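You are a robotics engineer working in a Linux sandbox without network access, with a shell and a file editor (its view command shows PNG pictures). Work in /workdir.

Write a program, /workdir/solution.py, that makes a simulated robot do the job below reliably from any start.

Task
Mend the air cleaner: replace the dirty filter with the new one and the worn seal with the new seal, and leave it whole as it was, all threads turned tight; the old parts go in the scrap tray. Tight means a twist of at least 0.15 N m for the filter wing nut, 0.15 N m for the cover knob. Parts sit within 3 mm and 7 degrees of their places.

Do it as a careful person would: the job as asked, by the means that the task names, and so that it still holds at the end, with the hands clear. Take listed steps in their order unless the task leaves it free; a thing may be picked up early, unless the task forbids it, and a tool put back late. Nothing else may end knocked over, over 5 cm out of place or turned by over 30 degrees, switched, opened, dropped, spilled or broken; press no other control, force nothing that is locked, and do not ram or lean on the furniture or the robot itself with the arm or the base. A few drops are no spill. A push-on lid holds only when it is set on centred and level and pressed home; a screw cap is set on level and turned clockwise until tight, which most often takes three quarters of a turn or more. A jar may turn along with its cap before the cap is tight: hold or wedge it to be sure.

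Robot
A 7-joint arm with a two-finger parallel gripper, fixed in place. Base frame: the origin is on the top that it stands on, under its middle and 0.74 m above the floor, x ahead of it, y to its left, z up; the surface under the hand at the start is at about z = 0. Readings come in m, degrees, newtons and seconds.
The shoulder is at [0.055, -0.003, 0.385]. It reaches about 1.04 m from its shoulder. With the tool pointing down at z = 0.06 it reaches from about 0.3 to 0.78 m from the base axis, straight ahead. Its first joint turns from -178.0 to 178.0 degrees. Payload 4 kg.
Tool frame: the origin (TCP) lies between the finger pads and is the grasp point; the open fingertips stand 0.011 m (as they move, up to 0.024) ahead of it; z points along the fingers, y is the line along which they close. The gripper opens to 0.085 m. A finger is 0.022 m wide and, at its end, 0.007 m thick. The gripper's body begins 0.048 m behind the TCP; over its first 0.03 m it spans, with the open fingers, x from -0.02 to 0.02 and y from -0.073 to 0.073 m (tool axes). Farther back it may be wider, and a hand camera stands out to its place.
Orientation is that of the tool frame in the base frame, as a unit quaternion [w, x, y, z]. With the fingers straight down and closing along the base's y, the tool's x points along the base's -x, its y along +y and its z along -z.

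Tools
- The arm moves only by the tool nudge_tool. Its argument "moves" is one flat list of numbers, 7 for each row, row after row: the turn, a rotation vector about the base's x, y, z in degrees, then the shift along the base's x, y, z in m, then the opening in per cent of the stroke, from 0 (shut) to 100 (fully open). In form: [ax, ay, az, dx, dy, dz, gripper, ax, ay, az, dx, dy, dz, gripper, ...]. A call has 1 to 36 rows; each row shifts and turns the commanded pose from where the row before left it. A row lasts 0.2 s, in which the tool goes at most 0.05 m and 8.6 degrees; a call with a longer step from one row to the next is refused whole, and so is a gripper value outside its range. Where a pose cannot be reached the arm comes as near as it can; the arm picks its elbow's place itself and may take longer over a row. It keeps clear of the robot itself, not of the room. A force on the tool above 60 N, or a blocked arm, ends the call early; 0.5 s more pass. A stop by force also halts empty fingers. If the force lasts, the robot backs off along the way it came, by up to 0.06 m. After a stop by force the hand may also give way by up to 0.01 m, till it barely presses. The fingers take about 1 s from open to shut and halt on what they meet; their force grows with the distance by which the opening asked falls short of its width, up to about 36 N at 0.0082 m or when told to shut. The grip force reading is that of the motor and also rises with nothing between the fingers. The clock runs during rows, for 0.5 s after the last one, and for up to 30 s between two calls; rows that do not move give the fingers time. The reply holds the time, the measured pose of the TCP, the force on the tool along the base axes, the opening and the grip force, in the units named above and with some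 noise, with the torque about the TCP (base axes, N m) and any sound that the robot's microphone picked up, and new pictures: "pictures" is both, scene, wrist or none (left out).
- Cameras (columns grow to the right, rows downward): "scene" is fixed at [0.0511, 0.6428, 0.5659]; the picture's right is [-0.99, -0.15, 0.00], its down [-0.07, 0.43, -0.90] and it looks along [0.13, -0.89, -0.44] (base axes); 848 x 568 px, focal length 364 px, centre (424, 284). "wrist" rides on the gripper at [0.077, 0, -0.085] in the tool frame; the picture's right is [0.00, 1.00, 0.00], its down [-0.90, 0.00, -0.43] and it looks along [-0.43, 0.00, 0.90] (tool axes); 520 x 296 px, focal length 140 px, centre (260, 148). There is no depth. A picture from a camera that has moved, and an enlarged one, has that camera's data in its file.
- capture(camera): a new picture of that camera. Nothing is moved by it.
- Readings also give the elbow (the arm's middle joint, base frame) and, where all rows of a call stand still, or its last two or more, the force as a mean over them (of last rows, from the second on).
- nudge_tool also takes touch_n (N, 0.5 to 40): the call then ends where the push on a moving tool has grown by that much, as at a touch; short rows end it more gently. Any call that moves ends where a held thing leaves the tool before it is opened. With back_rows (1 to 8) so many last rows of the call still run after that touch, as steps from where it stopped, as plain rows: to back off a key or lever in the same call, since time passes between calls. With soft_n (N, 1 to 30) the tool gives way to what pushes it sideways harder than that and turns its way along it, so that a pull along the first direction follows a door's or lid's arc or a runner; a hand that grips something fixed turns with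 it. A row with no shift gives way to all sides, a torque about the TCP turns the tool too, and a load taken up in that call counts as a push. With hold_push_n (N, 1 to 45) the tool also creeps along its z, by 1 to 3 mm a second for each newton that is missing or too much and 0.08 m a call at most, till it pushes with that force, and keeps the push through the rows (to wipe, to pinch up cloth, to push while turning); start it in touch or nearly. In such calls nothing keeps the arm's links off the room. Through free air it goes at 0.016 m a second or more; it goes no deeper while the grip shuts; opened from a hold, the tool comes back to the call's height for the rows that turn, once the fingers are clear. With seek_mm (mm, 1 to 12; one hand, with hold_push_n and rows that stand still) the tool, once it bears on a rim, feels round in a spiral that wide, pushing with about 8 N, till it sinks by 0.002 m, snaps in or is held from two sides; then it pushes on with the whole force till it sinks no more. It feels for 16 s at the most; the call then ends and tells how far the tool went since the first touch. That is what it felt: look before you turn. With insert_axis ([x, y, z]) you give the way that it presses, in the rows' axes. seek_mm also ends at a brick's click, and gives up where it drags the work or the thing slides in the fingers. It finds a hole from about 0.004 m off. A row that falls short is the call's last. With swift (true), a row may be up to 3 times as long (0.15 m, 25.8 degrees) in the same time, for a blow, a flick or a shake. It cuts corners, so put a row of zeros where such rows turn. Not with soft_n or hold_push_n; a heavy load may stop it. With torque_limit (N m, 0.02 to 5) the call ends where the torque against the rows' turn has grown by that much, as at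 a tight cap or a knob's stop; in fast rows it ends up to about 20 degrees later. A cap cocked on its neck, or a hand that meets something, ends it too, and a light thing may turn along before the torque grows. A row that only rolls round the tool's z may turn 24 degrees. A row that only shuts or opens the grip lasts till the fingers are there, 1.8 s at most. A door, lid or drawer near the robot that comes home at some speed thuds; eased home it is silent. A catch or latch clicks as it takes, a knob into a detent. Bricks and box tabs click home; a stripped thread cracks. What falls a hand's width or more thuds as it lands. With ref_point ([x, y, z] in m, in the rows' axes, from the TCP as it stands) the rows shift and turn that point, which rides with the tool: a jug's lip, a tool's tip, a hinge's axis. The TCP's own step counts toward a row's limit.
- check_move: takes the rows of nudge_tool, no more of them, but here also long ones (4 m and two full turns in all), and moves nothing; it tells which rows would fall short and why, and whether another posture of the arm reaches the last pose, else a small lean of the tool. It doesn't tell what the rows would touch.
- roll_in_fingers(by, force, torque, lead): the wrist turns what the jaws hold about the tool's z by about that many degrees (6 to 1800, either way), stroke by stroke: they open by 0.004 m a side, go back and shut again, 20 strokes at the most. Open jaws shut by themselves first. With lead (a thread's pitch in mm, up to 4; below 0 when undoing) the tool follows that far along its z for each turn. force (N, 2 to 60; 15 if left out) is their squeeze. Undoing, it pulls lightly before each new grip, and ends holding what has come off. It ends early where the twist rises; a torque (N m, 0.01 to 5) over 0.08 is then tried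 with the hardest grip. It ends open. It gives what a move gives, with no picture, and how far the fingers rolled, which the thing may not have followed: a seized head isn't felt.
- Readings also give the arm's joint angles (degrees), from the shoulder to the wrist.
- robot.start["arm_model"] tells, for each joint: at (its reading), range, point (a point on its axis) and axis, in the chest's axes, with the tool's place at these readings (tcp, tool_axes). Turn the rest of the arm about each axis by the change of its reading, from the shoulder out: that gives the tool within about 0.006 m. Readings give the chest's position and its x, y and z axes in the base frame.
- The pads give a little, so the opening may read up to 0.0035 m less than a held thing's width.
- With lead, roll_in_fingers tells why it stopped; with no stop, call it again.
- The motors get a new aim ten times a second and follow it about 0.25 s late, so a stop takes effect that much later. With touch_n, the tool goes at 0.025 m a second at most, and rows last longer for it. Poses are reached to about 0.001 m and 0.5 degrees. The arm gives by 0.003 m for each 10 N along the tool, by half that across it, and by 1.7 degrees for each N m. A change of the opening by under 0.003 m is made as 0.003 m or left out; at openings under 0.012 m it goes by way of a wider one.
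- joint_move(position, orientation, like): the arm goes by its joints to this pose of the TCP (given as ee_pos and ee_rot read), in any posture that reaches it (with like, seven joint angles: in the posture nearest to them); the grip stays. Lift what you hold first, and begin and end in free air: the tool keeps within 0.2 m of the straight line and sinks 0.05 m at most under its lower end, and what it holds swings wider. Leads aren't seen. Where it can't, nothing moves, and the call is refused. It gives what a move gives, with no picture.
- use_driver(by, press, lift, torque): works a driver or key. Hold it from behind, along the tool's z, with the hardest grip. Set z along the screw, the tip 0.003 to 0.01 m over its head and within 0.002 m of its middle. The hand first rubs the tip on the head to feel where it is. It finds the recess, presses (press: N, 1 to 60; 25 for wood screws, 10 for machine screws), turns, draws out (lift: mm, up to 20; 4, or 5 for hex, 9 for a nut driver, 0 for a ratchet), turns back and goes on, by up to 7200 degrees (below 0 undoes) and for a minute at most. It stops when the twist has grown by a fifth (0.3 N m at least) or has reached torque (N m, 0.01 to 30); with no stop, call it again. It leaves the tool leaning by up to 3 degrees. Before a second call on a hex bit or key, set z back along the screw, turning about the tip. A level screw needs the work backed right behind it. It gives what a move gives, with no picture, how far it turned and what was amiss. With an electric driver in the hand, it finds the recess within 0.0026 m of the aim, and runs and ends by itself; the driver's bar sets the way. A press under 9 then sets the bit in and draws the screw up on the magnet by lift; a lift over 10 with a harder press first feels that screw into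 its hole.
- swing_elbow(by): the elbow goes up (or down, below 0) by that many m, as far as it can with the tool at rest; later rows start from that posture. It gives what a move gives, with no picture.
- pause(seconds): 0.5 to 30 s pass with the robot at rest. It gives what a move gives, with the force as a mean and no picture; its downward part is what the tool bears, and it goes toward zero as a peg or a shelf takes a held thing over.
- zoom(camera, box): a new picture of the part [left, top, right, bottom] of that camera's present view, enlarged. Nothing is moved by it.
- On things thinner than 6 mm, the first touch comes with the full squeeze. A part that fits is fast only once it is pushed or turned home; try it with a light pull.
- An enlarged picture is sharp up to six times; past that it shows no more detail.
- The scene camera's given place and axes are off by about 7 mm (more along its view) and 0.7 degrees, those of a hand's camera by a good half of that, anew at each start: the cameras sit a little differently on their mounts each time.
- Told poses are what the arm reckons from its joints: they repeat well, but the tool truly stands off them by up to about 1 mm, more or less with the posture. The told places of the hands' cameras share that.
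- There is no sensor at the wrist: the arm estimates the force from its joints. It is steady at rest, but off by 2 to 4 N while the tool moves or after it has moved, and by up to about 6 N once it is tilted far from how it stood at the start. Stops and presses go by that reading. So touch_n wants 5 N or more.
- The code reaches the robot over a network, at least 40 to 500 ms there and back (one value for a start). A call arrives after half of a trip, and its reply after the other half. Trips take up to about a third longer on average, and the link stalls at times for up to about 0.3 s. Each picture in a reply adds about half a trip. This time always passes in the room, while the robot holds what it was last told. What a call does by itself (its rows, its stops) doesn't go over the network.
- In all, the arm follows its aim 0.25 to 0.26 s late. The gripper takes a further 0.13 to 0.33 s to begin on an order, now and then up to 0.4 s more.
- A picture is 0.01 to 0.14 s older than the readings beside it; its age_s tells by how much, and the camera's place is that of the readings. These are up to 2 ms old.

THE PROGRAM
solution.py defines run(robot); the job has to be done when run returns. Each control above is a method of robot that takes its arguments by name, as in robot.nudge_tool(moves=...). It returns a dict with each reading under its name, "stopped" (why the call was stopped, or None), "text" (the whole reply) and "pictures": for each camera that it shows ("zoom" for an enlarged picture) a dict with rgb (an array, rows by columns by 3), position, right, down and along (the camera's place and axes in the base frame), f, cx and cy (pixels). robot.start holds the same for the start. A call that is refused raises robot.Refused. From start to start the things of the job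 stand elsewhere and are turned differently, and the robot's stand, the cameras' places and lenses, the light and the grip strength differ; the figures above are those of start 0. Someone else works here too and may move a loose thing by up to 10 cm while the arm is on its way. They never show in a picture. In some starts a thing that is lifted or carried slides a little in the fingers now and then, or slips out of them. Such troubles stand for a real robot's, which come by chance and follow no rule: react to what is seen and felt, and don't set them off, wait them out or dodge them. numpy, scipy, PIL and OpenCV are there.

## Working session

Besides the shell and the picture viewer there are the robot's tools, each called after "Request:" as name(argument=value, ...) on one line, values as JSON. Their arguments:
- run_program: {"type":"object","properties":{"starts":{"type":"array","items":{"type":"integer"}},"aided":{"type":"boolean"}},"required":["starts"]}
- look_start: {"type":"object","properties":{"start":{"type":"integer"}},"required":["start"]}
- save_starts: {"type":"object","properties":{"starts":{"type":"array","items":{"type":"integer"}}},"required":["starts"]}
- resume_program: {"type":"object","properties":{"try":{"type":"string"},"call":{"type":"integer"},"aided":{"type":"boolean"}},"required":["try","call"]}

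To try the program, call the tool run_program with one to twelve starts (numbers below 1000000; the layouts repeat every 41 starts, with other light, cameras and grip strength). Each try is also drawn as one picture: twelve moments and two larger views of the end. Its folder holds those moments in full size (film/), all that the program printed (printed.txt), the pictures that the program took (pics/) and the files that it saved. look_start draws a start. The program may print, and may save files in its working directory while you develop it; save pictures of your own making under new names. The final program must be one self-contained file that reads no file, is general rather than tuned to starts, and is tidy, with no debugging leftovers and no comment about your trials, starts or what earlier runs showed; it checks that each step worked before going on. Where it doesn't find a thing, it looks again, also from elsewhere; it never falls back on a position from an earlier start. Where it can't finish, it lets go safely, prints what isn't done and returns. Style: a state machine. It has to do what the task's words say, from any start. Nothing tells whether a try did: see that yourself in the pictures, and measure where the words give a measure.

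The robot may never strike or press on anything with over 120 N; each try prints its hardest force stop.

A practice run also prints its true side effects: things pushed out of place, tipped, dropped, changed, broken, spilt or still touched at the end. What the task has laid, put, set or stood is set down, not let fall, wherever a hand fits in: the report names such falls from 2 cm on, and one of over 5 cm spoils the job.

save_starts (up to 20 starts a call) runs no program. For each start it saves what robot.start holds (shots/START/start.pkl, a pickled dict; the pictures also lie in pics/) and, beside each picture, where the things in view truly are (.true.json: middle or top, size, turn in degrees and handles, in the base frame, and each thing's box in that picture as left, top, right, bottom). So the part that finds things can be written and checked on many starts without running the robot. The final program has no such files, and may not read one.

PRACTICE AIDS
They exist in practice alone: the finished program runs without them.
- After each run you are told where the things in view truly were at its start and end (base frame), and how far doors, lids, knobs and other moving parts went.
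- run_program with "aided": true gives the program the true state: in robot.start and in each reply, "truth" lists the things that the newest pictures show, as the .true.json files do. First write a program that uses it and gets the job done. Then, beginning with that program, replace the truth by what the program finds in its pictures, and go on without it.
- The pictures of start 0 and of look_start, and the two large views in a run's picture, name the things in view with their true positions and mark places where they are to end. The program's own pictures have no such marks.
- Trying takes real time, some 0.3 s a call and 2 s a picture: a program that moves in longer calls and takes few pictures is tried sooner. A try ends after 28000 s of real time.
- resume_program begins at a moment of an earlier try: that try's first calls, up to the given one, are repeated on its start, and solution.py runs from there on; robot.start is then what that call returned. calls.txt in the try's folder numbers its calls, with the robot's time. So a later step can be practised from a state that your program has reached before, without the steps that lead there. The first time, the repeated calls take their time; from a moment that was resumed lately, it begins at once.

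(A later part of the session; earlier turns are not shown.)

```bash
cd /workdir && cat src/d_bench.py src/e_arm.py
```

```text
# ---------------------------------------------------------------------------------------------
# The work place
# ---------------------------------------------------------------------------------------------

@dataclasses.dataclass
class Solid:
    """An upright prism from the bench to `top`: a rectangle with these half sides, grown by a radius."""
    pose: Pose
    top: float
    radius: float = 0.0
    half: tuple = (0.0, 0.0)
    wall: float = math.inf    # how thick it is, if hollow

    @classmethod
    def of(cls, part, pose):
        middle, points = pose.apply(UP * part.height / 2), pose.apply(envelope(part))
        return cls(Pose(middle), points[:, 2].max(), max(apart(point, middle) for point in points))

    def beside(self, points):
        local = abs((points - self.pose.p) @ self.pose.R)[..., :2] - self.half
        outside = np.linalg.norm(np.maximum(local, 0), axis=-1) + np.minimum(local.max(-1), 0) - self.radius
        return np.maximum(outside, -outside - self.wall)

    def distance(self, points):
        beside, above = self.beside(points), points[..., 2] - self.top
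        return np.where((beside > 0) & (above > 0), np.hypot(beside, above), np.maximum(beside, above))

    def corners(self, margin=0.0):
        (x, y), ring = self.half, circle(self.radius + margin, 0, 16)
        corners = box((-x, x), (-y, y), (0, self.top))[:, None] + ring
        return Pose(at_height(self.pose.p, 0), self.pose.R).apply(corners.reshape(-1, 3))


ROBOT_STAND = [Solid(Pose(np.array([0.0225, 0.0425, 0])), 0.10, half=(0.1025, 0.1675)),
               Solid(Pose(SHOULDER), 0.30, 0.055), Solid(Pose(np.array([-0.05, 0.17, 0])), 0.30, 0.04)]


def arm_posture(hand):
    """The wrist and the elbow (kept up) for this tool pose, and the degrees left to a joint's limit."""
    wrist = hand.p - WRIST_TO_TCP * hand.R[:, 2]
    span = np.linalg.norm(wrist - SHOULDER)
    cosine = (span ** 2 - UPPER_ARM ** 2 - FOREARM ** 2) / (2 * UPPER_ARM * FOREARM)
    bend = math.acos(min(1.0, max(-1.0, cosine)))
    tilt = (math.atan2(apart(wrist, SHOULDER), wrist[2] - SHOULDER[2])
            - math.atan2(FOREARM * math.sin(bend), UPPER_ARM + FOREARM * math.cos(bend)))
    upper_arm = rot_z(bearing(wrist)) @ rot_y(math.degrees(tilt))
    forearm = upper_arm @ rot_y(math.degrees(bend))[:, 2]
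    flex = math.acos(min(1.0, forearm @ hand.R[:, 2]))
    margin = min(145 - math.degrees(bend), 117 - math.degrees(flex), 112 - abs(bearing(wrist)),
                 (UPPER_ARM + FOREARM - span) * 600)
    return wrist, SHOULDER + UPPER_ARM * upper_arm[:, 2], margin


@functools.cache
def hand_points(width):
    """Points all over the hand, in the tool frame."""
    return np.vstack([box(*(np.linspace(low, high, 2 + int(abs(high - low) / 0.035)) for low, high in ranges))
                      for ranges in finger_boxes(width) + WRIST_BOXES])


class Bench:
    """Where things are, and how much room they leave."""

    LEVELS = np.arange(0, 0.40, 0.01)
    TALLEST = 0.28
    BLOCKED = 100

    def __init__(self):
        self.grid = Grid((0.25, 0), (0.9, 1.05), 0.01)
        self.stud, self.plate_yaw = None, 0
        self.tray = None
        self.stack = [WORN_SEAL, DIRTY_FILTER, NUT, COVER, KNOB]
        self.loose = {}
        self.bare = np.ones(self.grid.x.shape, np.float32)
        self.room = np.ones((len(self.LEVELS), *self.grid.x.shape))

    def parts(self, without=()):
        """The parts whose places are known; `without` names some, or PAN for all on the stud, to leave out."""
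        found = [Solid.of(part, pose) for part, pose in self.loose.items() if part not in without]
        if self.stud is not None and PAN not in without:
            for part in (part for part in self.stack if part not in without):
                tiers = (((COVER_SHOULDER, part.radius), (part.height, part.grip_width / 2)) if part is COVER
                         else ((part.height, part.radius),))
                found += [Solid(Pose(self.stud), part.seat + height, radius) for height, radius in tiers]
        return found

    def solids(self, without=()):
        """All known things; `without` names parts, PAN (the whole cleaner) or Goal.TRAY to leave out."""
        found = ROBOT_STAND + self.parts(without)
        if self.stud is not None and PAN not in without:
            middle = Pose(self.stud)
            found += [self.plate(self.plate_yaw), Solid(middle, COVER.seat, PAN.radius),
                      Solid(middle, PAN.height, PAN.radius, wall=0.003),
                      Solid(middle, SPIGOT_TOP, SPIGOT_RADIUS), Solid(middle, STUD_TIP, 0.006)]
        if self.tray is not None and Goal.TRAY not in without:
            found += [self.tray_floor(), Solid(self.tray, TRAY_HEIGHT, half=TRAY_SIZE / 2, wall=TRAY_WALL)]
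        return found

    def plate(self, yaw):
        return Solid(Pose(self.stud, rot_z(yaw)), PLATE_HEIGHT, 0.005, PLATE_SIZE / 2)

    def tray_floor(self):
        return Solid(self.tray, TRAY_FLOOR, half=TRAY_SIZE / 2)

    def in_tray(self, point):
        return self.tray_floor().beside(point) < -TRAY_WALL

    def stands_free(self, part):
        return part in self.loose and self.loose[part].tilt < 8 and self.loose[part].p[2] < 0.003

    def lies_in_tray(self, part):
        return part in self.loose and self.in_tray(self.loose[part].apply(UP * part.height / 2))

    def supports(self, part, place):
        """The heights of all that a part could be lying on near this place."""
        cells = Grid(place, 0.02, 0.005).points()
        tops = np.max([solid.top * (solid.beside(cells) < 0) for solid in self.solids((part,))], 0)
        levels, counts = np.unique(tops, return_counts=True)
        return levels[counts >= 8]

    def chart_bare(self, views):
        """Map the bare bench: all that some view shows as such."""
        seen = np.max([sample(view.bench_top(), view.project(self.grid.points())) for view in views], axis=0)
        self.bare = ndimage.binary_opening(seen > 0.6, iterations=2).astype(np.float32)
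        cells = self.grid.points()
        self.plate_yaw = min(range(0, 180, 3), key=lambda yaw: np.sum(
            seen * ramp(self.plate(yaw).beside(cells), 0.02, -0.02)))

    def known(self):
        """The map of the bare bench, with what the job's own things stand on."""
        if self.tray is None:
            return self.bare
        cells, own = self.grid.points(), self.solids()[len(ROBOT_STAND):]
        return np.maximum(self.bare, np.min([solid.beside(cells) for solid in own], 0) < 0.02)

    def chart_room(self, views):
        """Map the distance to unknown things, which fill all space that no line of sight has crossed."""
        free = np.zeros(self.room.shape, bool)
        for view in views:
            backdrop = view.bench_top()
            for solid in ROBOT_STAND[:1] + self.solids()[len(ROBOT_STAND):]:
                corners = np.clip(view.project(solid.corners(0.015)), -3000, 3000).astype(np.int32)
                cv2.fillConvexPoly(backdrop, cv2.convexHull(corners), 1)
            backdrop = cv2.morphologyEx(backdrop * view.clear, cv2.MORPH_OPEN, np.ones((5, 5)))
            free |= np.array([sample(backdrop, view.project(self.grid.points(z))) > 0.5 for z in self.LEVELS])
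        free[self.LEVELS > self.TALLEST] = True
        filled = np.logical_and.accumulate(~ndimage.binary_opening(free, np.ones((3, 1, 1))), axis=0)
        filled &= ndimage.binary_opening(filled[2])
        self.room = (ndimage.distance_transform_edt(~filled) - ndimage.distance_transform_edt(filled)) * 0.01

    def awkwardness(self, hand, points, solids):
        """Zero for a tool pose with ample reach and room for these points of it; over 4 for a bad one."""
        wrist, elbow, margin = arm_posture(hand)
        forearm = np.linspace(wrist, elbow, 6)[:4, None] + box(*[(-0.035, 0.035)] * 3)
        points = np.vstack([hand.apply(points), *forearm])
        cells = np.c_[points[:, 2] / 0.01, self.grid.pixels(points)[:, ::-1] - 0.5]
        unknown = ndimage.map_coordinates(self.room, cells.T, order=1, mode="nearest").min()
        known = min(solid.distance(points).min() for solid in solids)
        return (5 * max(0, 1 - margin / 12) ** 2 + 5 * max(0, 1 - known / 0.02) ** 2
                + 2 * float(np.clip(1 - unknown / 0.04, 0, 2)) ** 2 + self.BLOCKED * (known < 0.001 or margin < -3))

    def likelihood(self, part, views, near=None):
        """A grid, and how likely the part is on each cell: by its colour and the bare bench around it."""
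        step = max(0.0025, part.radius / 8)
        grid = Grid((0.25, 0), (0.9, 1.05), step) if near is None else Grid(near, 0.25, step)
        cells, whole_cleaner = self.grid.pixels(grid.points()), part is PAN or part in self.stack
        support = part.seat if whole_cleaner else 0.0
        others = self.parts((part, PAN) if whole_cleaner else (part,))
        score = agreed([contrast(view.without(others), view.coloured_like(part) * (view.dark() if part.dark else 1),
                                 part, grid, support) for view in views])
        reach = Grid((0, 0), 0.16, 0.01).distance((0, 0)) - (PLATE_RADIUS if whole_cleaner else part.radius)
        around, _ = mean_over((reach > 0.015) & (reach < 0.05), self.known(), np.ones_like(self.bare))
        score *= 0.4 + 0.6 * ramp(sample(around, cells), 0.2, 0.7)
        if self.tray is not None and not whole_cleaner:
            strays = [contrast(view.without(self.solids((part,))), 1 - view.bench_top(), part, grid, 0) for view in views]
            score += np.maximum(agreed(strays), 0) * sample(self.bare, cells)
        return grid, np.where(abs(grid.distance(SHOULDER) - 0.58) < 0.46, score, -1)

    def spot(self, part, views):
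        """The most likely place of a part, and its score."""
        grid, score = self.likelihood(part, views)
        return grid.best(score)

    def parking(self, part, near, rejected=()):
        """Good places to set a part aside: near a point, with room all round and out of the way."""
        cells = self.grid.points()
        room = ndimage.distance_transform_edt(self.bare) * self.grid.step
        for solid in self.solids((part,)):
            room = np.minimum(room, solid.beside(cells))
        for other, pose in self.loose.items():
            if other in (NEW_SEAL, NEW_FILTER) and part is COVER:
                lane = Pose(pose.p, rot_z(bearing(pose.p))) @ Pose(np.array([-0.08, 0, 0]))
                room = np.minimum(room, Solid(lane, 0, half=(0.08, 0.02)).beside(cells))
        for place in rejected:
            room = np.minimum(room, self.grid.distance(place))
        reach = self.grid.distance(SHOULDER)
        score = (np.minimum(room - part.radius, 0.055 if part is COVER else 0.075) - 0.15 * self.grid.distance(near)
                 - np.maximum(0, abs(reach - 0.47) - 0.14))
        score[abs(np.arctan2(self.grid.y, self.grid.x - SHOULDER[0])) > math.radians(98)] = -1
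        places = []
        for _ in range(4):
            places.append(self.grid.best(score)[0])
            score[self.grid.distance(places[-1]) < 0.03] = -1
        return places

    def tray_places(self, part):
        """Free places for a part in the tray; the first part leaves room for the second."""
        x, y = TRAY_SIZE / 2 - TRAY_WALL - part.radius - 0.011
        places = self.tray.apply(box(np.linspace(-x, x, 5), (-y, 0, y), (TRAY_FLOOR,)))
        others = [pose.p for other, pose in self.loose.items() if other is not part and self.in_tray(pose.p)]
        if not others:
            return [place for place in places if apart(place, self.tray.p) >= x - 0.001]
        return [place for place in places if all(apart(place, other) > 0.062 for other in others)]


# ---------------------------------------------------------------------------------------------
# Moving
# ---------------------------------------------------------------------------------------------

FAST, CARRY, GENTLE, SLOW, CREEP = 0.04, 0.02, 0.01, 0.003, 0.001    # metres a row
SURVEY_HEIGHT = 0.42    # well over all that stands on the bench


def turn_between(a, b):
    return Rotation.from_matrix(b.R @ a.R.T).as_rotvec(degrees=True)


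def between(start, end, share):
    turn = Rotation.from_rotvec(share * turn_between(start, end), degrees=True).as_matrix()
    return Pose(start.p + share * (end.p - start.p), turn @ start.R)


def swing(start, end, roll):
    """Poses from one tool pose to another, by which the wrist goes round the shoulder and unwinds `roll`.

    The hand changes its heading only while it hangs straight down, which keeps the wrist from flipping.
    """
    def coordinates(pose, roll):
        wrist = pose.p - WRIST_TO_TCP * pose.R[:, 2]
        angle = bearing(wrist)
        return np.array([angle, apart(wrist, SHOULDER), pose.p[2],
                         roll + wrap(pose.yaw - angle - roll), lean_of(pose)])

    def pose_at(angle, radius, z, turn, lean):
        axes = tool_axes(angle + turn, lean)
        return Pose(at_height(polar(angle, radius, 0) + WRIST_TO_TCP * axes[:, 2], z), axes)

    first, last = coordinates(start, roll), coordinates(end, 0)
    knots = [first, last]
    if abs(first[3] - last[3]) > 10:
        knots[1:1] = [np.r_[(2 * near + far)[:3] / 3, near[3], 0]
                      for near, far in ((first, last), (last, first)) if abs(near[4]) > 10]
    poses = [start]
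    for a, b in zip(knots, knots[1:]):
        count = 1 + int(max(abs(b - a) / (2.5, 0.025, 0.05, 10, 5)))
        poses += [pose_at(*values) for values in np.linspace(a, b, count + 1)[1:]]
    return poses


class Arm:
    """The robot's controls.  Rows add to the commanded pose, so that is tracked as `aim`."""

    def __init__(self, robot):
        self.robot, self.reading = robot, robot.start
        self.aim, self.opening = self.pose, STROKE
        self.lens = robot.start["pictures"]["wrist"]
        self.seat = self.pose.inverse() @ told_camera(self.lens)

    @property
    def pose(self):
        w, *xyz = self.reading["ee_rot"]
        return Pose(np.array(self.reading["ee_pos"]), Rotation.from_quat([*xyz, w]).as_matrix())

    @property
    def width(self):
        return self.reading["width"]

    @property
    def clasps(self):
        """True if something keeps the fingers from the opening asked."""
        return self.width > 0.005 and (self.width > self.opening + 0.001 or self.reading["finger_force"] > 2.5)

    @property
    def load(self):
        return -self.reading["force"][2]

    @property
    def twist(self):
        return self.reading["torque"][2]

    @property
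    def roll(self):
        return self.reading["joint angles"][4] + self.reading["joint angles"][6]

    @property
    def wrist_reversed(self):
        return self.reading["joint angles"][5] < 0

    @property
    def cramped(self):
        elbow, forearm, wrist, hand = self.reading["joint angles"][3:]
        return not (8 < elbow < 143 and 0 <= wrist < 110 and max(abs(forearm), abs(hand)) < 168)

    def rows(self, poses):
        """Rows through these poses, rounded so that the robot takes them as they are, and their end."""
        values, end = [], self.aim
        for pose in poses:
            turn, shift = turn_between(end, pose).round(1), (pose.p - end.p).round(4)
            values += [*turn.tolist(), *shift.tolist(), 100 * self.opening / STROKE]
            end = Pose(end.p + shift, Rotation.from_rotvec(turn, degrees=True).as_matrix() @ end.R)
        return values, end

    def follow(self, poses, **guard):
        """One row to each pose.  True if the guard (a touch or a torque) ended the move.

        The move goes on after a row that fell short, and after a soft thing's give that the robot took for a loss.
        """
        for _ in range(5):
            moves, end = self.rows(poses)
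            self.reading = self.robot.nudge_tool(moves=moves, **guard)
            stopped = self.reading["stopped"] or next((key for key in self.reading if "out of reach" in key), None)
            self.aim = self.pose if stopped else end
            if not stopped or (guard and "asked" in stopped):
                return bool(stopped)
            if "left the tool" in stopped:
                self.rest()
            if not ("out of reach" in stopped or ("left the tool" in stopped and self.clasps)):
                break
            poses = poses[np.argmin([200 * np.linalg.norm(pose.p - self.aim.p)
                                     + np.linalg.norm(turn_between(pose, self.aim)) for pose in poses]):]
        raise Setback(stopped)

    def glide(self, knots, pace, **guard):
        """Go through these poses with a soft start and end.  True if the guard ended the move."""
        knots = [self.aim, *knots]
        marks = np.cumsum([0] + [max(np.linalg.norm(b.p - a.p) / pace,
                                     np.linalg.norm(turn_between(a, b)) / min(7.5, 300 * pace))
                                 for a, b in zip(knots, knots[1:])])
        if marks[-1] * pace < 0.0003:
            return False
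        calls = math.ceil(marks[-1] / 34)
        count = math.ceil(marks[-1] / calls) + 2
        steps = np.minimum(3, np.minimum(np.arange(count), np.arange(count)[::-1]) + 1)
        for call in range(calls):
            places = np.interp((call + np.cumsum(steps) / steps.sum()) / calls, marks / marks[-1], range(len(knots)))
            if self.follow([between(knots[int(place)], knots[math.ceil(place)], place % 1) for place in places], **guard):
                return True
        return False

    def go(self, target, pace, **guard):
        return self.glide([target], pace, **guard)

    def rest(self):
        """Give the fingers time to come to rest."""
        self.reading = self.robot.pause(seconds=1)

    def settle(self, target, pace=GENTLE):
        """Go to a pose in free air and take out what the readings show to be left."""
        self.go(target, pace)
        error = max(np.linalg.norm(self.pose.p - target.p) * 1000, np.linalg.norm(turn_between(self.pose, target)))
        if error > 5:
            raise Setback("something is in the hand's way")
        if error > 0.7:
            self.aim = between(self.aim, self.pose, 1 if error > 1.5 else 0.5)
            self.go(target, GENTLE)

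    def feel(self, target, pace, force=6):
        """Go straight towards a pose.  True if something stopped the tool twice at the same place."""
        stop = None
        while self.go(target, pace if stop is None else min(pace, 0.002), touch_n=force):
            if stop is not None and np.linalg.norm(self.pose.p - stop) < 0.0012:
                return True
            stop = self.pose.p
        return False

    def let_up(self, target):
        """End a push with the fingertips, which the robot may report as a thing leaving the tool."""
        with contextlib.suppress(Setback):
            self.go(target, SLOW)
        self.go(target, SLOW)

    def seek(self):
        """Feel round for a hole, pressing down."""
        self.reading = self.robot.nudge_tool(moves=self.rows([self.aim] * 3)[0], hold_push_n=8, seek_mm=3,
                                             insert_axis=[0, 0, -1])
        self.aim = self.pose

    def grip(self, opening):
        """Open or shut the fingers; asked again if the call ends early."""
        self.opening = min(opening, STROKE)
        try:
            self.follow([self.aim])
        except Setback:
            self.follow([self.aim])

    def raise_elbow(self):
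        if abs(self.reading["joint angles"][2]) > 35:
            self.reading = self.robot.swing_elbow(by=0.3)

    def reset_posture(self):
        """Go high and turn the joints to the posture that leaves the hand most room to roll."""
        angle = float(np.clip(bearing(self.aim.p), -70, 70))
        with contextlib.suppress(Setback):
            self.go(Pose(polar(angle, 0.45, SURVEY_HEIGHT), tool_axes(self.aim.yaw, 10)), FAST)
        self.raise_elbow()
        x, y, z, w = Rotation.from_matrix(tool_axes(angle, 20)).as_quat().tolist()
        with contextlib.suppress(self.robot.Refused):
            self.reading = self.robot.joint_move(position=self.aim.p.tolist(), orientation=[w, x, y, z],
                                                 like=[angle, 10, 0, 95, 0, 55, 0])
            self.aim = self.pose

    def can_follow(self, poses):
        return "would fall short" not in self.robot.check_move(moves=self.rows(poses)[0])

    def look(self):
        return View(self.robot.capture(camera="wrist")["pictures"]["wrist"], self.pose, self.seat, self.width)

    def look_from_scene(self):
        return View(self.robot.capture(camera="scene")["pictures"]["scene"])

    def close_up(self, point, half):
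        """An enlarged wrist view that reaches `half` above and below a point."""
        x, y, depth = (self.pose @ self.seat).inverse().apply(point)
        size = np.array(self.lens["rgb"].shape[1::-1])
        reach = size / size[1] * np.clip(self.lens["f"] * half / depth, 25, size[1] / 2)
        middle = np.array([self.lens["cx"], self.lens["cy"]]) + self.lens["f"] * np.array([x, y]) / depth
        middle = np.clip(middle, reach, size - reach)
        reply = self.robot.zoom(camera="wrist", box=[int(edge) for edge in (*(middle - reach), *(middle + reach))])
        return View(reply["pictures"]["zoom"], self.pose, self.seat, self.width)
```

```bash
cd /workdir && sed -n 1,420p src/f_job.py
```

```text
# ---------------------------------------------------------------------------------------------
# The job
# ---------------------------------------------------------------------------------------------

class Goal(Enum):
    ASIDE = "set aside"
    TRAY = "put in the scrap tray"
    STUD = "fitted"


class State(Enum):
    SURVEY = auto()         # map the bench and find the things
    CHOOSE = auto()         # pick the state that brings the present step on
    LOOK_AHEAD = auto()     # see where the part is to go, while the hand is empty
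    UNSCREW = auto()
    LIFT_OFF = auto()       # draw a part off the stud
    PICK_UP = auto()        # take an upright part from the bench
    SET_DOWN = auto()
    FIT = auto()            # put a part on the stud
    PRESS = auto()
    TIGHTEN = auto()
    CHECK = auto()          # look whether the part is where it belongs
    RECOVER = auto()        # after a setback
    FIND = auto()           # look for a part that fell or was moved
    RESCUE = auto()         # take a part that lies tipped, perched or hemmed in
    LAY_ASIDE = auto()      # put it on a free place, as upright as can be
    WITHDRAW = auto()
    DONE = auto()


STEPS = ((KNOB, Goal.ASIDE), (COVER, Goal.ASIDE), (NUT, Goal.ASIDE),
         (DIRTY_FILTER, Goal.TRAY), (WORN_SEAL, Goal.TRAY),
         (NEW_SEAL, Goal.STUD), (NEW_FILTER, Goal.STUD), (NUT, Goal.STUD), (COVER, Goal.STUD), (KNOB, Goal.STUD))

PATIENCE = 24           # setbacks and rescues that the whole job may have
PASSING_HEIGHT = 0.165  # clear over the cleaner; the empty hand travels no lower
CARRY_HEIGHT = 0.05     # clear over the tray; a load travels this low wherever there is room
LEANS = (-35, 55)       # how far the hand can lean close over the bench
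TIGHT = 0.28            # N m: the 0.15 asked for, and the error of the reading
GIVE = 1.7              # degrees that the arm gives for each N m
PRESS_OPENING = 0.02


def righting_lean(grip):
    """The lean of the hand that holds a part most nearly upright, with the tool at `grip` on it."""
    return math.degrees(math.atan2(grip.R[2, 0], -grip.R[2, 2]))


class Job:
    def __init__(self, robot):
        self.arm, self.bench = Arm(robot), Bench()
        self.steps = list(STEPS)
        self.patience, self.trouble = PATIENCE, None
        self.setbacks = 0       # of the present step
        self.places = []        # where its part may go
        self.grip = None        # the tool's pose in the frame of the part that it holds
        self.held_width = 0.0
        self.last_place = None  # of a part that is lost
        self.wound = 0.0        # how far the part being tightened has been turned

    @property
    def part(self):
        return self.steps[0][0]

    @property
    def goal(self):
        return self.steps[0][1]

    def run(self):
        state = State.SURVEY
        while state is not State.DONE:
            try:
                state = getattr(self, state.name.lower())()
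            except (Setback, self.arm.robot.Refused) as trouble:
                self.setbacks, self.patience, self.trouble = self.setbacks + 1, self.patience - 1, trouble
                state = (State.DONE if state is State.WITHDRAW else
                         State.RECOVER if self.patience > 0 else State.WITHDRAW)
        for part, goal in self.steps:
            print(f"Not done: the {part.name} is not {goal.value}.")
        print(f"Stopped by: {self.trouble}" if self.steps else "The air cleaner is mended.")

    def next_step(self):
        self.steps.pop(0)
        self.setbacks, self.wound = 0, 0.0
        return State.CHOOSE

    def lose(self, place):
        """Note that the part is no longer known to be anywhere."""
        if self.part in self.bench.stack:
            self.bench.stack.remove(self.part)
        self.bench.loose.pop(self.part, None)
        self.grip, self.last_place = None, at_height(place, 0)

    # -- Getting about ------------------------------------------------------------------------

    def bulk(self):
        """Points on the hand and on what it holds, in the tool frame."""
        if self.grip is None:
            return hand_points(self.arm.opening)
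        return np.vstack([hand_points(round(self.held_width + 0.015, 3)),
                          self.grip.inverse().apply(envelope(self.part))])

    def lowest(self, hand):
        """How far the hand and its load reach below the TCP."""
        return -(self.bulk() @ hand.R[2]).min()

    def floor_under(self, hand):
        """This tool pose at the least height at which the hand travels."""
        least = self.lowest(hand) + (PASSING_HEIGHT if self.grip is None else CARRY_HEIGHT)
        return Pose(at_height(hand.p, max(hand.p[2], least)), hand.R)

    def route(self, target):
        """Poses from over the present one to over the target, at heights that leave ample room."""
        start, points, solids = self.arm.aim, self.bulk(), self.bench.solids()
        knots, heights = swing(start, target, self.arm.roll), []
        for knot in knots:
            low = self.floor_under(knot if self.grip is None else Pose(at_height(knot.p, 0), knot.R))
            options = []
            for lift in np.arange(0, 0.42 - min(low.p[2], 0.3), 0.02):
                cost = self.bench.awkwardness(low.moved(UP * lift), points, solids)
                options.append((cost + 4 * lift, low.p[2] + lift))
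                if cost < 0.1:
                    break
            heights.append(min(options)[1])
        heights = ndimage.maximum_filter1d(heights, 3)
        heights[[0, -1]] = np.maximum(heights[[0, -1]], (start.p[2], target.p[2]))
        along = np.cumsum([0] + [apart(a.p, b.p) + 0.001 * abs(wrap(a.yaw - b.yaw)) for a, b in zip(knots, knots[1:])])
        heights = (heights - abs(along - along[:, None])).max(1)
        return [Pose(at_height(knot.p, z), knot.R) for knot, z in zip(knots, heights)]

    def travel(self, target):
        arm = self.arm
        if apart(arm.aim.p, target.p) > 0.02 or np.linalg.norm(turn_between(arm.aim, target)) > 10:
            self.cross(target)
            if arm.wrist_reversed and lean_of(target) < 10 and self.grip is None:
                arm.reset_posture()
                self.cross(target)
            arm.raise_elbow()
        arm.settle(target)

    def cross(self, target):
        first, *across = self.route(target)
        for knots in ([first], across, [self.floor_under(target)]):
            self.arm.glide(knots, FAST if self.grip is None else CARRY)

    def easiest(self, options):
        """Of (cost, tool pose) options the cheapest that the arm can get to."""
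        ranked = sorted((option for option in options if option[0] < Bench.BLOCKED), key=lambda option: option[0])
        for _, hand in ranked[:3] + ranked[3:24:2]:
            knots = self.route(hand)
            if self.arm.can_follow(knots[:-1:len(knots) // 20 + 1] + [knots[-1], hand]):
                return hand
        raise Setback("no pose of the hand reaches the place")

    def grasps(self, grip, places, without, yaws=None):
        """(cost, tool pose) for each heading in which the tool can stand at `grip` over one of these places."""
        points, options = self.bulk(), []
        for place in places:
            solids = [solid for solid in self.bench.solids(without) if solid.top > place[2] + 0.005]
            heading = bearing(place)
            for turn in np.arange(-150, 151, 15) if yaws is None else wrap(yaws - heading):
                hand = Pose(place, rot_z(heading + turn)) @ grip
                cost = max(self.bench.awkwardness(hand.moved(UP * lift), points, solids) for lift in (0, 0.05, 0.12))
                options.append((cost + (turn / 150) ** 2 + 0.1 * abs(wrap(hand.yaw - self.arm.aim.yaw)) / 180, hand))
        return options

    def square_to(self, pose):
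        """The headings in which the pads lie flat on a part, or None if any will do."""
        return pose.yaw + np.arange(0, 360, self.part.period) if self.part.period else None

    def best_grip(self, source, without):
        """The grip that suits both taking the part from this place and leaving it where it is to go."""
        ends = ([source], without), (self.places, (self.part, PAN) if self.goal is Goal.STUD else (self.part,))
        best = None
        for rank, lean in enumerate(self.part.leans):
            grip = grip_on(self.part, lean)
            cost = 0.15 * rank + sum(min(cost for cost, _ in self.grasps(grip, *end)) for end in ends)
            if best is None or cost < best[0]:
                best = cost, grip
            if cost < 0.15 * (rank + 1):
                break
        return best[1]

    def peek(self, point, distance=0.0, slant=0):
        """Bring the camera over a point, if it can be with the hand leaning by about `slant`."""
        points, solids, options = self.bulk(), self.bench.solids(), []
        for lean, turn in itertools.product((0, 15, 30, 45), range(-150, 151, 30)):
            axes = tool_axes(bearing(point) + turn, lean)
            height = max(PASSING_HEIGHT + self.lowest(Pose(point, axes)), distance)
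            eye = axes @ (self.arm.seat.p - (0.01, 0, 0))
            sight = tool_axes(bearing(point) + turn, 0.6 * lean)[:, 2]
            hand = Pose(point + sight * (height + eye[2] - point[2]) / sight[2] - eye, axes)
            options.append((self.bench.awkwardness(hand, points, solids) + abs(lean - slant) / 30 + (turn / 150) ** 2,
                            hand))
        self.travel(self.easiest(options))

    # -- Finding things -----------------------------------------------------------------------

    def overview(self, angle, radius, lean):
        angle = np.clip(angle, -92, 92)
        self.travel(Pose(polar(angle, radius, SURVEY_HEIGHT), tool_axes(angle, lean)))
        return self.arm.look()

    def look_round(self, point):
        """Views of a point's wider surroundings from four sides, and from the scene camera."""
        angle, far = bearing(point), np.clip(apart(point, SHOULDER) + 0.05, 0.52, 0.62)
        return [self.overview(*where) for where in ((angle, 0.36, 10), (angle - 30, 0.42, 15),
                                                    (angle, far, 28), (angle + 30, 0.42, 15))]

    def sweep(self):
        """Views of the whole bench."""
        side = 1 if bearing(self.arm.pose.p) > 0 else -1
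        return [self.overview(side * angle, 0.45, 18) for angle in range(90, -91, -30)]

    def calibrate(self, spot):
        """Look at the cover from four sides to learn how the wrist camera sits."""
        views, heading = [], bearing(spot)
        self.peek(spot, 0.30)
        spot = measure_standing(self.arm.close_up(at_height(spot, 0.09), 0.12), COVER, spot, 0.05)[0].p
        for turn, back, height in ((0, 0, 0.30), (0, 0.11, 0.22), (-90, 0, 0.20), (90, 0, 0.20)):
            axes = tool_axes(heading + turn)
            self.travel(Pose(at_height(spot, height) - back * axes[:, 0], axes))
            views.append(self.arm.close_up(at_height(spot, 0.09), 0.075))
        seat, place, sure = calibrate_seat(views, self.arm.seat, spot)
        if sure < SURE:
            raise Setback("the cover does not look as it should")
        self.arm.seat, self.bench.stud = seat, at_height(place, 0)

    def chart(self, views, scene):
        """Find the new parts and the tray in these views and map the rest.  True if all were found."""
        bench = self.bench
        bench.loose, bench.tray = {}, None
        for view in views:
            view.reseat(self.arm.seat)
        bench.chart_bare(views)
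        scores = []
        for part in (NEW_SEAL, NEW_FILTER):
            place, score = bench.spot(part, views + [scene])
            bench.loose[part] = Pose(place)
            scores.append(score)
        bench.tray, score = tray_match([view.without(bench.solids()) for view in views],
                                       Grid((0.25, 0), (0.9, 1.05), 0.008))
        bench.chart_room(views)
        return min(scores) > 0.4 and score > 0.55

    def look_down_on(self, point):
        self.peek(point, 0.32)
        return [self.arm.close_up(point, 0.25)]

    def search(self, part, near):
        """Yield ever less likely places of a part that is not where it was, looking further afield."""
        rejected = []
        for around, look in ((near, lambda: self.look_down_on(near)), (None, lambda: self.look_round(near)),
                             (None, self.sweep)):
            grid, score = self.bench.likelihood(part, look(), around)
            for _ in range(3):
                for place in rejected:
                    score[grid.distance(place) < min(part.radius + 0.015, 0.04)] = -1
                place, best = grid.best(score)
                if best > 0.25:
                    yield place
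                    rejected.append(place)

    def measure_stud(self, expected):
        """Measure where the cleaner stands, from where the hand is.  Returns the view, or None.

        Where it is expected, a rough likeness will do, as something may lie on it or sit askew.
        """
        bench = self.bench
        for within in (0.02, 0.004):
            view = self.arm.close_up(at_height(bench.stud, 0.06), 0.07)
            if COVER in bench.stack:
                pose, sure = measure_standing(view, COVER, at_height(bench.stud, COVER.seat), within)
            else:
                pose, sure = measure_standing(view, PAN, bench.stud, within)
            shift = apart(pose.p, bench.stud)
            if sure < SURE:
                return view if expected and sure > SURE / 2 and shift < 0.008 else None
            bench.stud = at_height(pose.p, 0)
            if shift < 0.008:
                return view
            self.peek(bench.stud)
        return None

    def sight_stud(self):
        """Go and see exactly where the cleaner stands, following it if it was moved."""
        shown = COVER if COVER in self.bench.stack else PAN
        last = self.bench.stud
        for place in itertools.chain([last], self.search(shown, last)):
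            self.bench.stud = place
            self.peek(place)
            view = self.measure_stud(place is last)
            if view:
                return view
        self.bench.stud = last
        raise Setback("the air cleaner is not to be found")

    def on_stud(self, view):
        """The pose of the part if this view shows it on the stud, seated or resting loosely."""
        part, stud = self.part, self.bench.stud
        places = [at_height(stud, level) for level in {part.seat, part.seat + part.free_run}]
        pose, sure = max((measure_standing(view, part, place, 0.004) for place in places),
                         key=lambda found: found[1] + 0.1 * (found[0].p[2] == part.seat))
        if sure < SURE:
            pose, sure = measure_fallen(view, part, places, 0.004)
        return pose if sure > SURE and apart(pose.p, stud) < 0.006 and pose.tilt < 15 else None

    def sight_fitted(self):
        pose = self.on_stud(self.sight_stud())
        if pose is None:
            self.lose(self.bench.stud)
            raise Setback(f"the {self.part.name} is not to be seen on the cleaner")
        return pose

    def measure_loose(self, place):
        """Measure the part that stands near this place, from where the hand is."""
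        part = self.part
        view = self.arm.close_up(place + UP * part.height / 2, part.radius + 0.03)
        return measure_standing(view.without(self.bench.parts((part,))), part, place, 0.025)

    def sight_fallen(self, place):
        """Go and see how the part lies near this place, twice if in doubt.  Returns its pose, or None."""
        part, found = self.part, []
        solids = [solid for solid in self.bench.solids((part,)) if solid.radius > part.radius]
        for lean in (0, 25):
            self.peek(place, 0.15 + part.height, lean)
            levels = self.bench.supports(part, place)
            view = self.arm.close_up(at_height(place, np.mean(levels)), part.radius + 0.04)
            pose, sure = measure_fallen(view, part, [at_height(place, level) for level in levels], 0.025, solids)
            found.append((pose, sure))
            middle = pose.apply(UP * part.height / 2)
            if sure < SURE / 2 or (sure > 0.6 and apart(middle, place) < 0.012):
                break
            place = at_height(middle, 0)
        pose, sure = max(found, key=lambda result: result[1])
        return pose if sure > part.evidence else None

    def sight_tray(self):
        bench = self.bench
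        self.peek(bench.tray.p, 0.25)
        for attempt in range(3):
            views = [self.arm.look()] if attempt == 0 else self.look_round(bench.tray.p)
            views = [view.without(bench.solids((Goal.TRAY, DIRTY_FILTER, WORN_SEAL))) for view in views]
            pose, score = tray_match(views, Grid(bench.tray.p, 0.25, 0.004), bench.tray.p)
            if score > 0.55 and apart(pose.p, bench.tray.p) < 0.12:
                bench.tray = pose
                return
        raise Setback("the scrap tray is not to be found")

    def holding(self):
        return self.grip is not None and self.arm.clasps and self.arm.width > self.held_width - 0.005

    def check_hold(self, fresh=False):
        """Make sure that the part is in the fingers, and note how it sits there."""
        part, expected = self.part, self.grip.inverse()
        view = self.arm.close_up(self.arm.pose.apply(expected.apply(UP * part.height * 0.7)), part.radius + 0.015)
        held, sure = measure_held(view, part, expected, fresh)
        if not self.holding() or sure < SURE / 2:
            raise Setback(f"the {part.name} does not sit in the fingers")
        if sure > SURE:
            axes = tool_axes(0, righting_lean(held.inverse()))
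            self.grip = Pose(-axes @ held.p, axes)

    # -- Handling -----------------------------------------------------------------------------

    def held_at(self, place, yaw=None):
        """The tool pose that holds the part upright with its underside at this place."""
        return Pose(place, rot_z(self.arm.aim.yaw if yaw is None else yaw)) @ self.grip

    def underside(self):
        return (self.arm.pose @ self.grip.inverse()).p

    def reach_down(self, hand, clear, slack=0.003):
        """Lower the open hand round a part, feeling its way from `clear` above the pose on."""
        self.arm.settle(hand.moved(UP * clear))
        if self.arm.feel(hand, 0.005) and self.arm.pose.p[2] > hand.p[2] + slack:
            raise Setback(f"the fingers are stopped on their way round the {self.part.name}")

    def close_on(self, grip, anyhow=False):
        arm, part = self.arm, self.part
        arm.grip(part.squeeze)
        if part is NEW_SEAL:
            arm.rest()
        if not arm.clasps or not (anyhow or abs(arm.width - part.grip_width) < 0.009):
            raise Setback(f"the fingers missed the {part.name}")
        self.grip, self.held_width = grip, arm.width

    def open_hand(self, spare=0.02):
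        self.arm.grip(self.part.grip_width + spare + (0.01 if self.part is NUT else 0))
        self.grip = None

    def raised(self, height=PASSING_HEIGHT):
        """The tool pose straight above the present one at which nothing reaches below this height."""
        aim = self.arm.aim
        return aim.moved(UP * max(0, height + self.lowest(aim) - aim.p[2]))

    def rise(self, height=PASSING_HEIGHT):
        """Go straight up as far as can be, and then out of a posture that leaves the joints no room."""
        with contextlib.suppress(Setback):
            self.arm.go(self.raised(height), CARRY)
        if self.arm.cramped:
            self.arm.reset_posture()

    def lifts_clear(self):
        """Lift what the hand holds, if that is not fast.  True if it came."""
        return self.holding() and self.part not in self.bench.stack and not self.arm.feel(self.raised(), 0.005, 8)

    def stroke_middle(self):
        """The heading about which the hand has most room for half turns on the stud."""
        part, stud = self.part, self.bench.stud
        points, solids = hand_points(0.05), self.bench.solids((PAN,))

        def cost(turn):
            hands = [Pose(at_height(stud, part.seat), rot_z(bearing(stud) + turn + swing)) @ grip_on(part, 0)
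                     for swing in range(-90, 91, 30)]
            return max(self.bench.awkwardness(hand, points, solids) for hand in hands) + (turn / 100) ** 2

        return bearing(stud) + min(range(-60, 61, 15), key=cost)
```

```bash
cd /workdir && sed -n 421,821p src/f_job.py
```

```text
    def take_thread(self, middle):
        """Grip the nut or the knob on the stud, at a heading within the strokes' range."""
        part, grip = self.part, grip_on(self.part, 0)
        self.open_hand()
        pose = self.sight_fitted()
        yaw = middle if part is NUT else middle + (68 if self.goal is Goal.STUD else -68)
        hand = Pose(at_height(self.bench.stud, part.seat), rot_z(yaw + wrap(pose.yaw - yaw, part.period))) @ grip
        self.travel(Pose(at_height(hand.p, PASSING_HEIGHT + 0.025), hand.R))
        self.reach_down(hand, 0.025)
        self.close_on(grip)

    def wind(self, angle, level, pace=15, pull=0.0, **guard):
        """Roll the hand about the stud and follow the thread, from the part's underside at `level` on.

        A gripped part draws the hand towards the stud's true axis, which the next stroke then uses.
        """
        arm, bench, grip = self.arm, self.bench, self.grip or grip_on(self.part, 0)
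        climb = self.part.lead * angle / 360 if self.grip else 0
        poses = [Pose(at_height(bench.stud, level + share * climb), rot_z(arm.aim.yaw + share * angle)) @ grip
                 for share in np.linspace(0, 1, math.ceil(abs(angle) / pace) + 1)]
        if pull:
            poses += [poses[-1].moved(UP * pull * share) for share in (0.4, 0.8, 1)]
        stopped = arm.follow(poses, **guard)
        if self.grip and not stopped:
            bench.stud = bench.stud + 0.4 * at_height(arm.pose.p - arm.aim.p, 0)
        return stopped

    def comes_free(self, angle, level, pace=15):
        """Make a stroke, then pull lightly.  True if the thread does not hold the part."""
        before = self.arm.pose.p[2]
        self.wind(angle, level, pace, pull=0.003 + max(0, self.underside()[2] - level))
        return self.arm.pose.p[2] > before + self.part.lead * angle / 360 + 0.0018

    def snug(self):
        """Turn on bit by bit until the twist stands."""
        relaxed = self.arm.twist
        for _ in range(4):
            self.wind(-6, self.underside()[2], 3)
            if self.arm.twist - relaxed > TIGHT + 0.1:
                break

    def let_go(self):
        """Open the hand.  Returns the twist that it bore, told by the reading and by how it springs back."""
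        arm = self.arm
        twist, yaw = arm.twist, arm.pose.yaw
        self.open_hand()
        return (twist - arm.twist + wrap(yaw - arm.pose.yaw) / GIVE) / 2

    def rescue_grasps(self, without, anyhow=False):
        """Open the hand for the part as it lies; returns the (cost, tool pose) options that have room.

        They are square to the part and let the wrist turn it upright, or a quarter turn towards that;
        `anyhow` adds all that can just get hold of it.
        """
        part, pose = self.part, self.bench.loose[self.part]
        on_side, axis = 25 < pose.tilt < 155, pose.R[:, 2]
        floor = max(0.0, pose.apply(np.vstack(whole(part).pieces))[:, 2].min())
        middle, width, offsets = pose.apply(waist(part)), part.grip_width, [(0, 0, 0)]
        yaws = (math.degrees(math.atan2(axis[1], axis[0])) + np.array([0, 180]) if on_side else
                self.square_to(pose) if part is NUT else None)
        mouth_up = pose.tilt > 120 and part in (COVER, NEW_FILTER)
        if mouth_up:
            middle = pose.apply(UP * 0.007)
        if mouth_up and part is COVER:
            width, offsets = COVER_WALL, [(0, side * (part.radius - COVER_WALL / 2), 0) for side in (1, -1)]
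        elif anyhow:
            yaws, offsets = None, [(ahead, 0, 0) for ahead in (0, -0.006)]
        if part is NUT and (on_side or anyhow):
            width = 2 * part.radius
        self.arm.grip(width + (0.012 if anyhow else 0.022))
        reach = round(middle[2] - floor, 3)
        low = max(0.0015, reach - 0.014) if pose.tilt > 25 else part.grip_level
        options = []
        for lean, offset in itertools.product((LEANS[0], -20, 0, 15, 30, 45, LEANS[1]), offsets):
            grip = pinch(width, low, reach + 0.008, lean).moved(offset)
            for cost, hand in self.grasps(grip, [at_height(middle, floor)], without, yaws):
                wanted = righting_lean(pose.inverse() @ hand)
                left = abs(wanted - np.clip(wanted, *LEANS)) - (100 if mouth_up else max(10, pose.tilt - 80))
                options.append((cost + min(6, (max(0, left) / 12) ** 2) + (lean / 60) ** 2 + abs(offset[0]) * 200, hand))
        return [option for option in options if option[0] < Bench.BLOCKED]

    def clear_way(self):
        """Put in steps that move aside the part which keeps the hand from the one wanted, and bring it back."""
        part, bench = self.part, self.bench
        for other in [*bench.loose, *bench.stack[-1:]]:
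            if other is not part and self.rescue_grasps((part, other), anyhow=True):
                home = (Goal.STUD if other in bench.stack and self.goal is Goal.STUD else
                        Goal.TRAY if other in (DIRTY_FILTER, WORN_SEAL) and bench.lies_in_tray(other) else None)
                self.steps[:0] = [(other, Goal.ASIDE)] + ([(part, Goal.ASIDE), (other, home)] if home else [])
                return State.RESCUE if other in bench.loose else State.CHOOSE
        raise Setback(f"there is no room to take the {part.name}")

    # -- The states ---------------------------------------------------------------------------

    def survey(self):
        arm, bench = self.arm, self.bench
        arm.grip(STROKE)
        arm.go(Pose(polar(np.clip(bearing(arm.aim.p), -90, 90), 0.45, SURVEY_HEIGHT), arm.aim.R), FAST)
        views = self.sweep() if self.setbacks else [self.overview(bearing(arm.aim.p), 0.4, 12)]
        scene = arm.look_from_scene()
        views += self.look_round(bench.spot(COVER, views + [scene])[0])
        spot, score = bench.spot(COVER, views)
        if score < 0.5:
            raise Setback("the air cleaner is not to be found")
        bench.stud = spot
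        self.calibrate(at_height(spot, COVER.seat))
        if not self.chart(views, scene) and not self.chart(views + self.sweep(), arm.look_from_scene()):
            raise Setback("the new parts and the tray are not all to be found")
        return State.CHOOSE

    def choose(self):
        bench = self.bench
        if not self.steps or self.patience <= 0:
            return State.WITHDRAW
        part, goal = self.steps[0]
        if part in bench.stack and goal is Goal.STUD:
            return State.TIGHTEN if part.lead else State.CHECK if part is NEW_SEAL else State.PRESS
        if part in bench.stack:
            return State.LOOK_AHEAD
        if part not in bench.loose:
            return State.FIND
        if (goal is Goal.ASIDE and bench.stands_free(part)) or (goal is Goal.TRAY and bench.lies_in_tray(part)):
            return self.next_step()
        return State.LOOK_AHEAD if bench.stands_free(part) else State.RESCUE

    def look_ahead(self):
        part, bench = self.part, self.bench
        if self.goal is Goal.STUD:
            self.sight_stud()
            self.places = [at_height(bench.stud, part.seat)]
        elif self.goal is Goal.TRAY:
            self.sight_tray()
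            self.places = bench.tray_places(part)
        else:
            self.places = [self.free_place()]
        return State.PICK_UP if part in bench.loose else State.UNSCREW if part.lead else State.LIFT_OFF

    def unscrew(self):
        arm, part, middle = self.arm, self.part, self.stroke_middle()
        self.take_thread(middle)
        level, stroke = part.seat, 90 - wrap(arm.aim.yaw - middle)
        for _ in range(22):
            if self.comes_free(stroke, level):
                return State.LIFT_OFF
            self.open_hand()
            level, stroke = min(level + part.lead * stroke / 360, part.seat + part.free_run + 0.001), 180
            self.wind(-stroke, level)
            self.close_on(grip_on(part, 0))
        raise Setback(f"the {part.name} does not come off")

    def lift_off(self):
        arm, part, bench = self.arm, self.part, self.bench
        if self.grip is None:
            self.open_hand()
            level = max(part.seat, self.sight_fitted().p[2] - 0.004)
            seat = at_height(bench.stud, level)
            grip = self.best_grip(seat, (PAN,))
            hand = self.easiest(self.grasps(grip, [seat], (PAN,)))
            self.travel(Pose(at_height(hand.p, PASSING_HEIGHT + self.lowest(hand)), hand.R))
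            self.reach_down(hand, part.height - part.grip_level + 0.008)
            self.close_on(grip)
        start, load = arm.aim, arm.load
        if (arm.feel(self.held_at(at_height(bench.stud, self.underside()[2] + 0.025)), 0.002, 40 if part.squeeze else 8)
                or arm.load > load + 8 or arm.feel(self.held_at(at_height(bench.stud, PASSING_HEIGHT)), 0.005, 10)):
            arm.feel(start, SLOW)
            raise Setback(f"the {part.name} catches on the stud")
        bench.stack.remove(part)
        if not self.holding():
            raise Setback(f"the {part.name} did not come with the fingers")
        return State.SET_DOWN

    def pick_up(self):
        arm, part, bench = self.arm, self.part, self.bench
        self.open_hand(0.025)
        for _ in range(3):
            pose = bench.loose[part]
            grip = self.best_grip(pose.p, (part,))
            options = self.grasps(grip, [pose.p], (part,), self.square_to(pose))
            if min(cost for cost, _ in options) >= Bench.BLOCKED or self.setbacks % 4 == 3:
                return State.RESCUE
            hand = self.easiest(options)
            self.travel(hand.moved(UP * (part.height - part.grip_level + 0.05)))
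            found, sure = self.measure_loose(at_height(pose.p, 0))
            if sure < SURE:
                break
            bench.loose[part] = found
            turn = wrap(found.yaw - hand.yaw, part.period) if part.period else 0
            if apart(found.p, pose.p) < 0.012 and abs(turn) < 25:
                self.reach_down(Pose(found.p, rot_z(hand.yaw + turn)) @ grip, part.height - part.grip_level + 0.008)
                self.close_on(grip)
                del bench.loose[part]
                arm.go(arm.aim.moved(UP * 0.02), GENTLE)
                self.check_hold(fresh=True)
                return State.FIT if self.goal is Goal.STUD else State.SET_DOWN
        raise Setback(f"the {part.name} is not where it was")

    def free_place(self):
        """A place on the bench for the part, which has just been seen to be free."""
        bench, part, rejected = self.bench, self.part, []
        for _ in range(5):
            place = bench.parking(part, bench.stud, rejected)[0]
            self.peek(place)
            view = self.arm.look().without(bench.solids())
            patch = Grid(place, part.radius + 0.03, 0.004)
            pixels, inside = view.project(patch.points()), patch.distance(place) < part.radius + 0.03
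            if sample(view.bench_top(), pixels)[inside].sum() > 0.9 * sample(view.clear, pixels)[inside].sum():
                return place
            rejected.append(place)
        raise Setback(f"there is no room for the {part.name}")

    def set_down(self):
        arm, part = self.arm, self.part
        hand = self.easiest(self.grasps(self.grip, self.places, (part,)))
        place = (hand @ self.grip.inverse()).p
        self.travel(hand.moved(UP * 0.04))
        self.check_hold()
        arm.settle(self.held_at(place + UP * 0.03))
        if not arm.feel(self.held_at(place + UP * 0.004), 0.004):
            arm.go(self.held_at(place - UP * 0.0015), CREEP, touch_n=5)
        if self.underside()[2] > place[2] + 0.006:
            raise Setback(f"something is in the way of the {part.name}")
        self.open_hand(0.014)
        self.bench.loose[part] = Pose(place, rot_z(arm.aim.yaw))
        arm.go(arm.aim.moved(UP * (part.height - part.grip_level + 0.05)), CARRY)
        return State.CHECK

    def fit(self):
        arm, part, bench = self.arm, self.part, self.bench
        seat = at_height(bench.stud, part.seat)
        yaw = self.stroke_middle() + 90 if part.lead else self.easiest(self.grasps(self.grip, [seat], (PAN,))).yaw
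        self.travel(self.held_at(at_height(seat, PASSING_HEIGHT), yaw))
        self.check_hold()
        arm.settle(self.held_at(at_height(seat, STUD_TIP + 0.004)))
        rest = seat + UP * part.free_run
        slack = 0.008 if part is NEW_SEAL else 0.0015 if part.lead else 0.003
        for _ in range(2):
            if not arm.feel(self.held_at(rest + UP * 0.003), SLOW) and part is not NEW_SEAL:
                arm.feel(self.held_at(rest - UP * 0.003), CREEP, 5)
            if self.underside()[2] < rest[2] + slack or part is NEW_SEAL:
                break
            arm.seek()
            rest = at_height(self.underside(), rest[2])
        if self.underside()[2] > rest[2] + max(slack, 0.004):
            raise Setback(f"the {part.name} does not go on")
        if part.lead:
            bench.stud = at_height(self.underside(), 0)
            if (self.comes_free(-180, self.underside()[2] - 0.001, 7.5)
                    and not arm.feel(arm.aim.moved(UP * 0.01), 0.002, 8)):
                raise Setback(f"the thread of the {part.name} does not take")
            self.wound = 180
        bench.stack.append(part)
        self.open_hand(0.02 if part.lead else 0.014)
        if part.lead:
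            self.wind(180, part.seat)
            self.close_on(grip_on(part, 0))
        return State.CHOOSE

    def press(self):
        """Push the filter or the cover home with the fingertips; the filter takes the seal with it, level."""
        arm, part = self.arm, self.part
        self.rise()
        if self.setbacks:
            self.sight_fitted()
        tips = Pose(at_height(self.bench.stud, part.seat + part.height + fingertip(PRESS_OPENING)),
                    tool_axes(self.stroke_middle()))
        self.travel(Pose(at_height(tips.p, PASSING_HEIGHT + self.lowest(tips)), tips.R))
        arm.grip(PRESS_OPENING)
        arm.settle(tips.moved(UP * (part.free_run + 0.01)))
        for depth in (0.004, 0.009, 0.013, 0.017) if part.free_run else (0.003,):
            arm.go(tips.moved(-UP * depth), CREEP)
            height = arm.pose.p[2] - tips.p[2]
            arm.let_up(tips.moved(UP * (max(height, 0) + 0.003)))
            if height < 0.001:
                break
        if abs(height) > 0.0015:
            raise Setback(f"the {part.name} does not go home")
        return State.CHECK

    def tighten(self):
        arm, part, middle = self.arm, self.part, self.stroke_middle()
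        if self.grip is None:
            self.take_thread(middle)
        thread = 360 * part.free_run / part.lead
        for _ in range(24):
            before = wrap(arm.aim.yaw - middle)
            pace = 15 if 0 < self.wound < thread - 540 else 7.5
            if self.wind(-before - 90, part.seat + 0.0003, pace, torque_limit=TIGHT):
                self.snug()
            after = wrap(arm.aim.yaw - middle)
            self.wound += before - after
            if self.let_go() > TIGHT:
                if self.wound < 0.6 * thread:
                    raise Setback(f"the {part.name} binds before it is down")
                return State.CHECK
            self.wind(180 if after < -75 else 0, part.seat)
            self.close_on(grip_on(part, 0))
        raise Setback(f"the {part.name} does not get tight")

    def check(self):
        part, bench = self.part, self.bench
        if self.goal is Goal.STUD:
            self.rise()
            self.sight_fitted()
            return self.next_step()
        pose, sure = self.measure_loose(bench.loose[part].p)
        if sure < SURE:
            raise Setback(f"the {part.name} is not where it was set down")
        bench.loose[part] = pose
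        if self.goal is Goal.TRAY:
            self.sight_tray()
        return State.CHOOSE

    def recover(self):
        arm, part, bench = self.arm, self.part, self.bench
        if bench.tray is None:
            return State.SURVEY
        if self.lifts_clear():
            return State.LAY_ASIDE
        if self.grip is not None and not (self.holding() and part in bench.stack):
            self.lose(self.underside())
        elif part in bench.loose:
            self.lose(bench.loose[part].p)
        self.open_hand(0.03)
        self.rise()
        if part in bench.stack and self.goal is Goal.STUD and self.setbacks % 3 == 0:
            again = [(NEW_SEAL, Goal.ASIDE), (NEW_SEAL, Goal.STUD)] if part is NEW_FILTER else []
            self.steps[:0] = [(part, Goal.ASIDE), *again]
        return State.CHOOSE

    def find(self):
        part, bench, near = self.part, self.bench, self.last_place
        places = itertools.chain(self.search(part, near), [at_height(pose.p, 0) for pose in bench.loose.values()])
        if apart(near, bench.stud) < PAN.radius:
            self.peek(bench.stud)
            if self.on_stud(self.arm.close_up(at_height(bench.stud, 0.06), 0.07)):
                bench.stack.append(part)
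                return State.CHOOSE
            places = itertools.chain([bench.stud], places)
        for place in places:
            pose = None
            with contextlib.suppress(Setback):
                pose = self.sight_fallen(place)
            if pose is None:
                continue
            if pose.tilt < 8 and apart(pose.p, bench.stud) < 0.004:
                bench.stack.append(part)
            else:
                bench.loose[part] = pose
            return State.CHOOSE
        self.patience -= PATIENCE // 4
        raise Setback(f"the {part.name} is not to be found")

    def rescue(self):
        arm, part, bench = self.arm, self.part, self.bench
        self.setbacks, self.patience = self.setbacks + 1, self.patience - 1
        pose = bench.loose[part]
        options = self.rescue_grasps((part,)) or self.rescue_grasps((part,), anyhow=True)
        if not options:
            return self.clear_way()
        hand = self.easiest(options)
        self.travel(hand.moved(UP * (part.height + 0.02)))
        self.reach_down(hand, part.height + 0.01, 0.008)
        self.close_on(pose.inverse() @ arm.pose, anyhow=True)
        if arm.feel(arm.aim.moved(UP * 0.03), SLOW, 10):
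            self.open_hand()
            raise Setback(f"the {part.name} is stuck")
        del bench.loose[part]
        return State.LAY_ASIDE

    def lay_aside(self):
        arm, part = self.arm, self.part
        places = self.bench.parking(part, arm.pose.p)
        hand = Pose(np.zeros(3), tool_axes(0, np.clip(righting_lean(self.grip), *LEANS)))
        middle = (hand @ self.grip.inverse()).apply(UP * part.height / 2)
        hand = self.easiest(self.grasps(hand.moved(at_height(-middle, self.lowest(hand))), places, (part,)))
        self.travel(hand.moved(UP * 0.035))
        arm.feel(hand.moved(-UP * 0.012), 0.002)
        arm.grip(self.held_width + 0.02)
        self.lose((hand @ self.grip.inverse()).apply(UP * part.height / 2))
        arm.go(arm.aim.moved(-0.04 * arm.aim.R[:, 2]), GENTLE)
        self.rise()
        return State.CHOOSE

    def withdraw(self):
        arm = self.arm
        if self.lifts_clear():
            try:
                self.lay_aside()
            except (Setback, arm.robot.Refused):
                with contextlib.suppress(Setback):
                    arm.feel(Pose(at_height(arm.aim.p, 0), arm.aim.R), SLOW)
        if self.steps:
            arm.grip(min(arm.width + 0.02, STROKE))
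        self.grip = None
        self.rise(0.3)
        return State.DONE


def run(robot):
    Job(robot).run()
```

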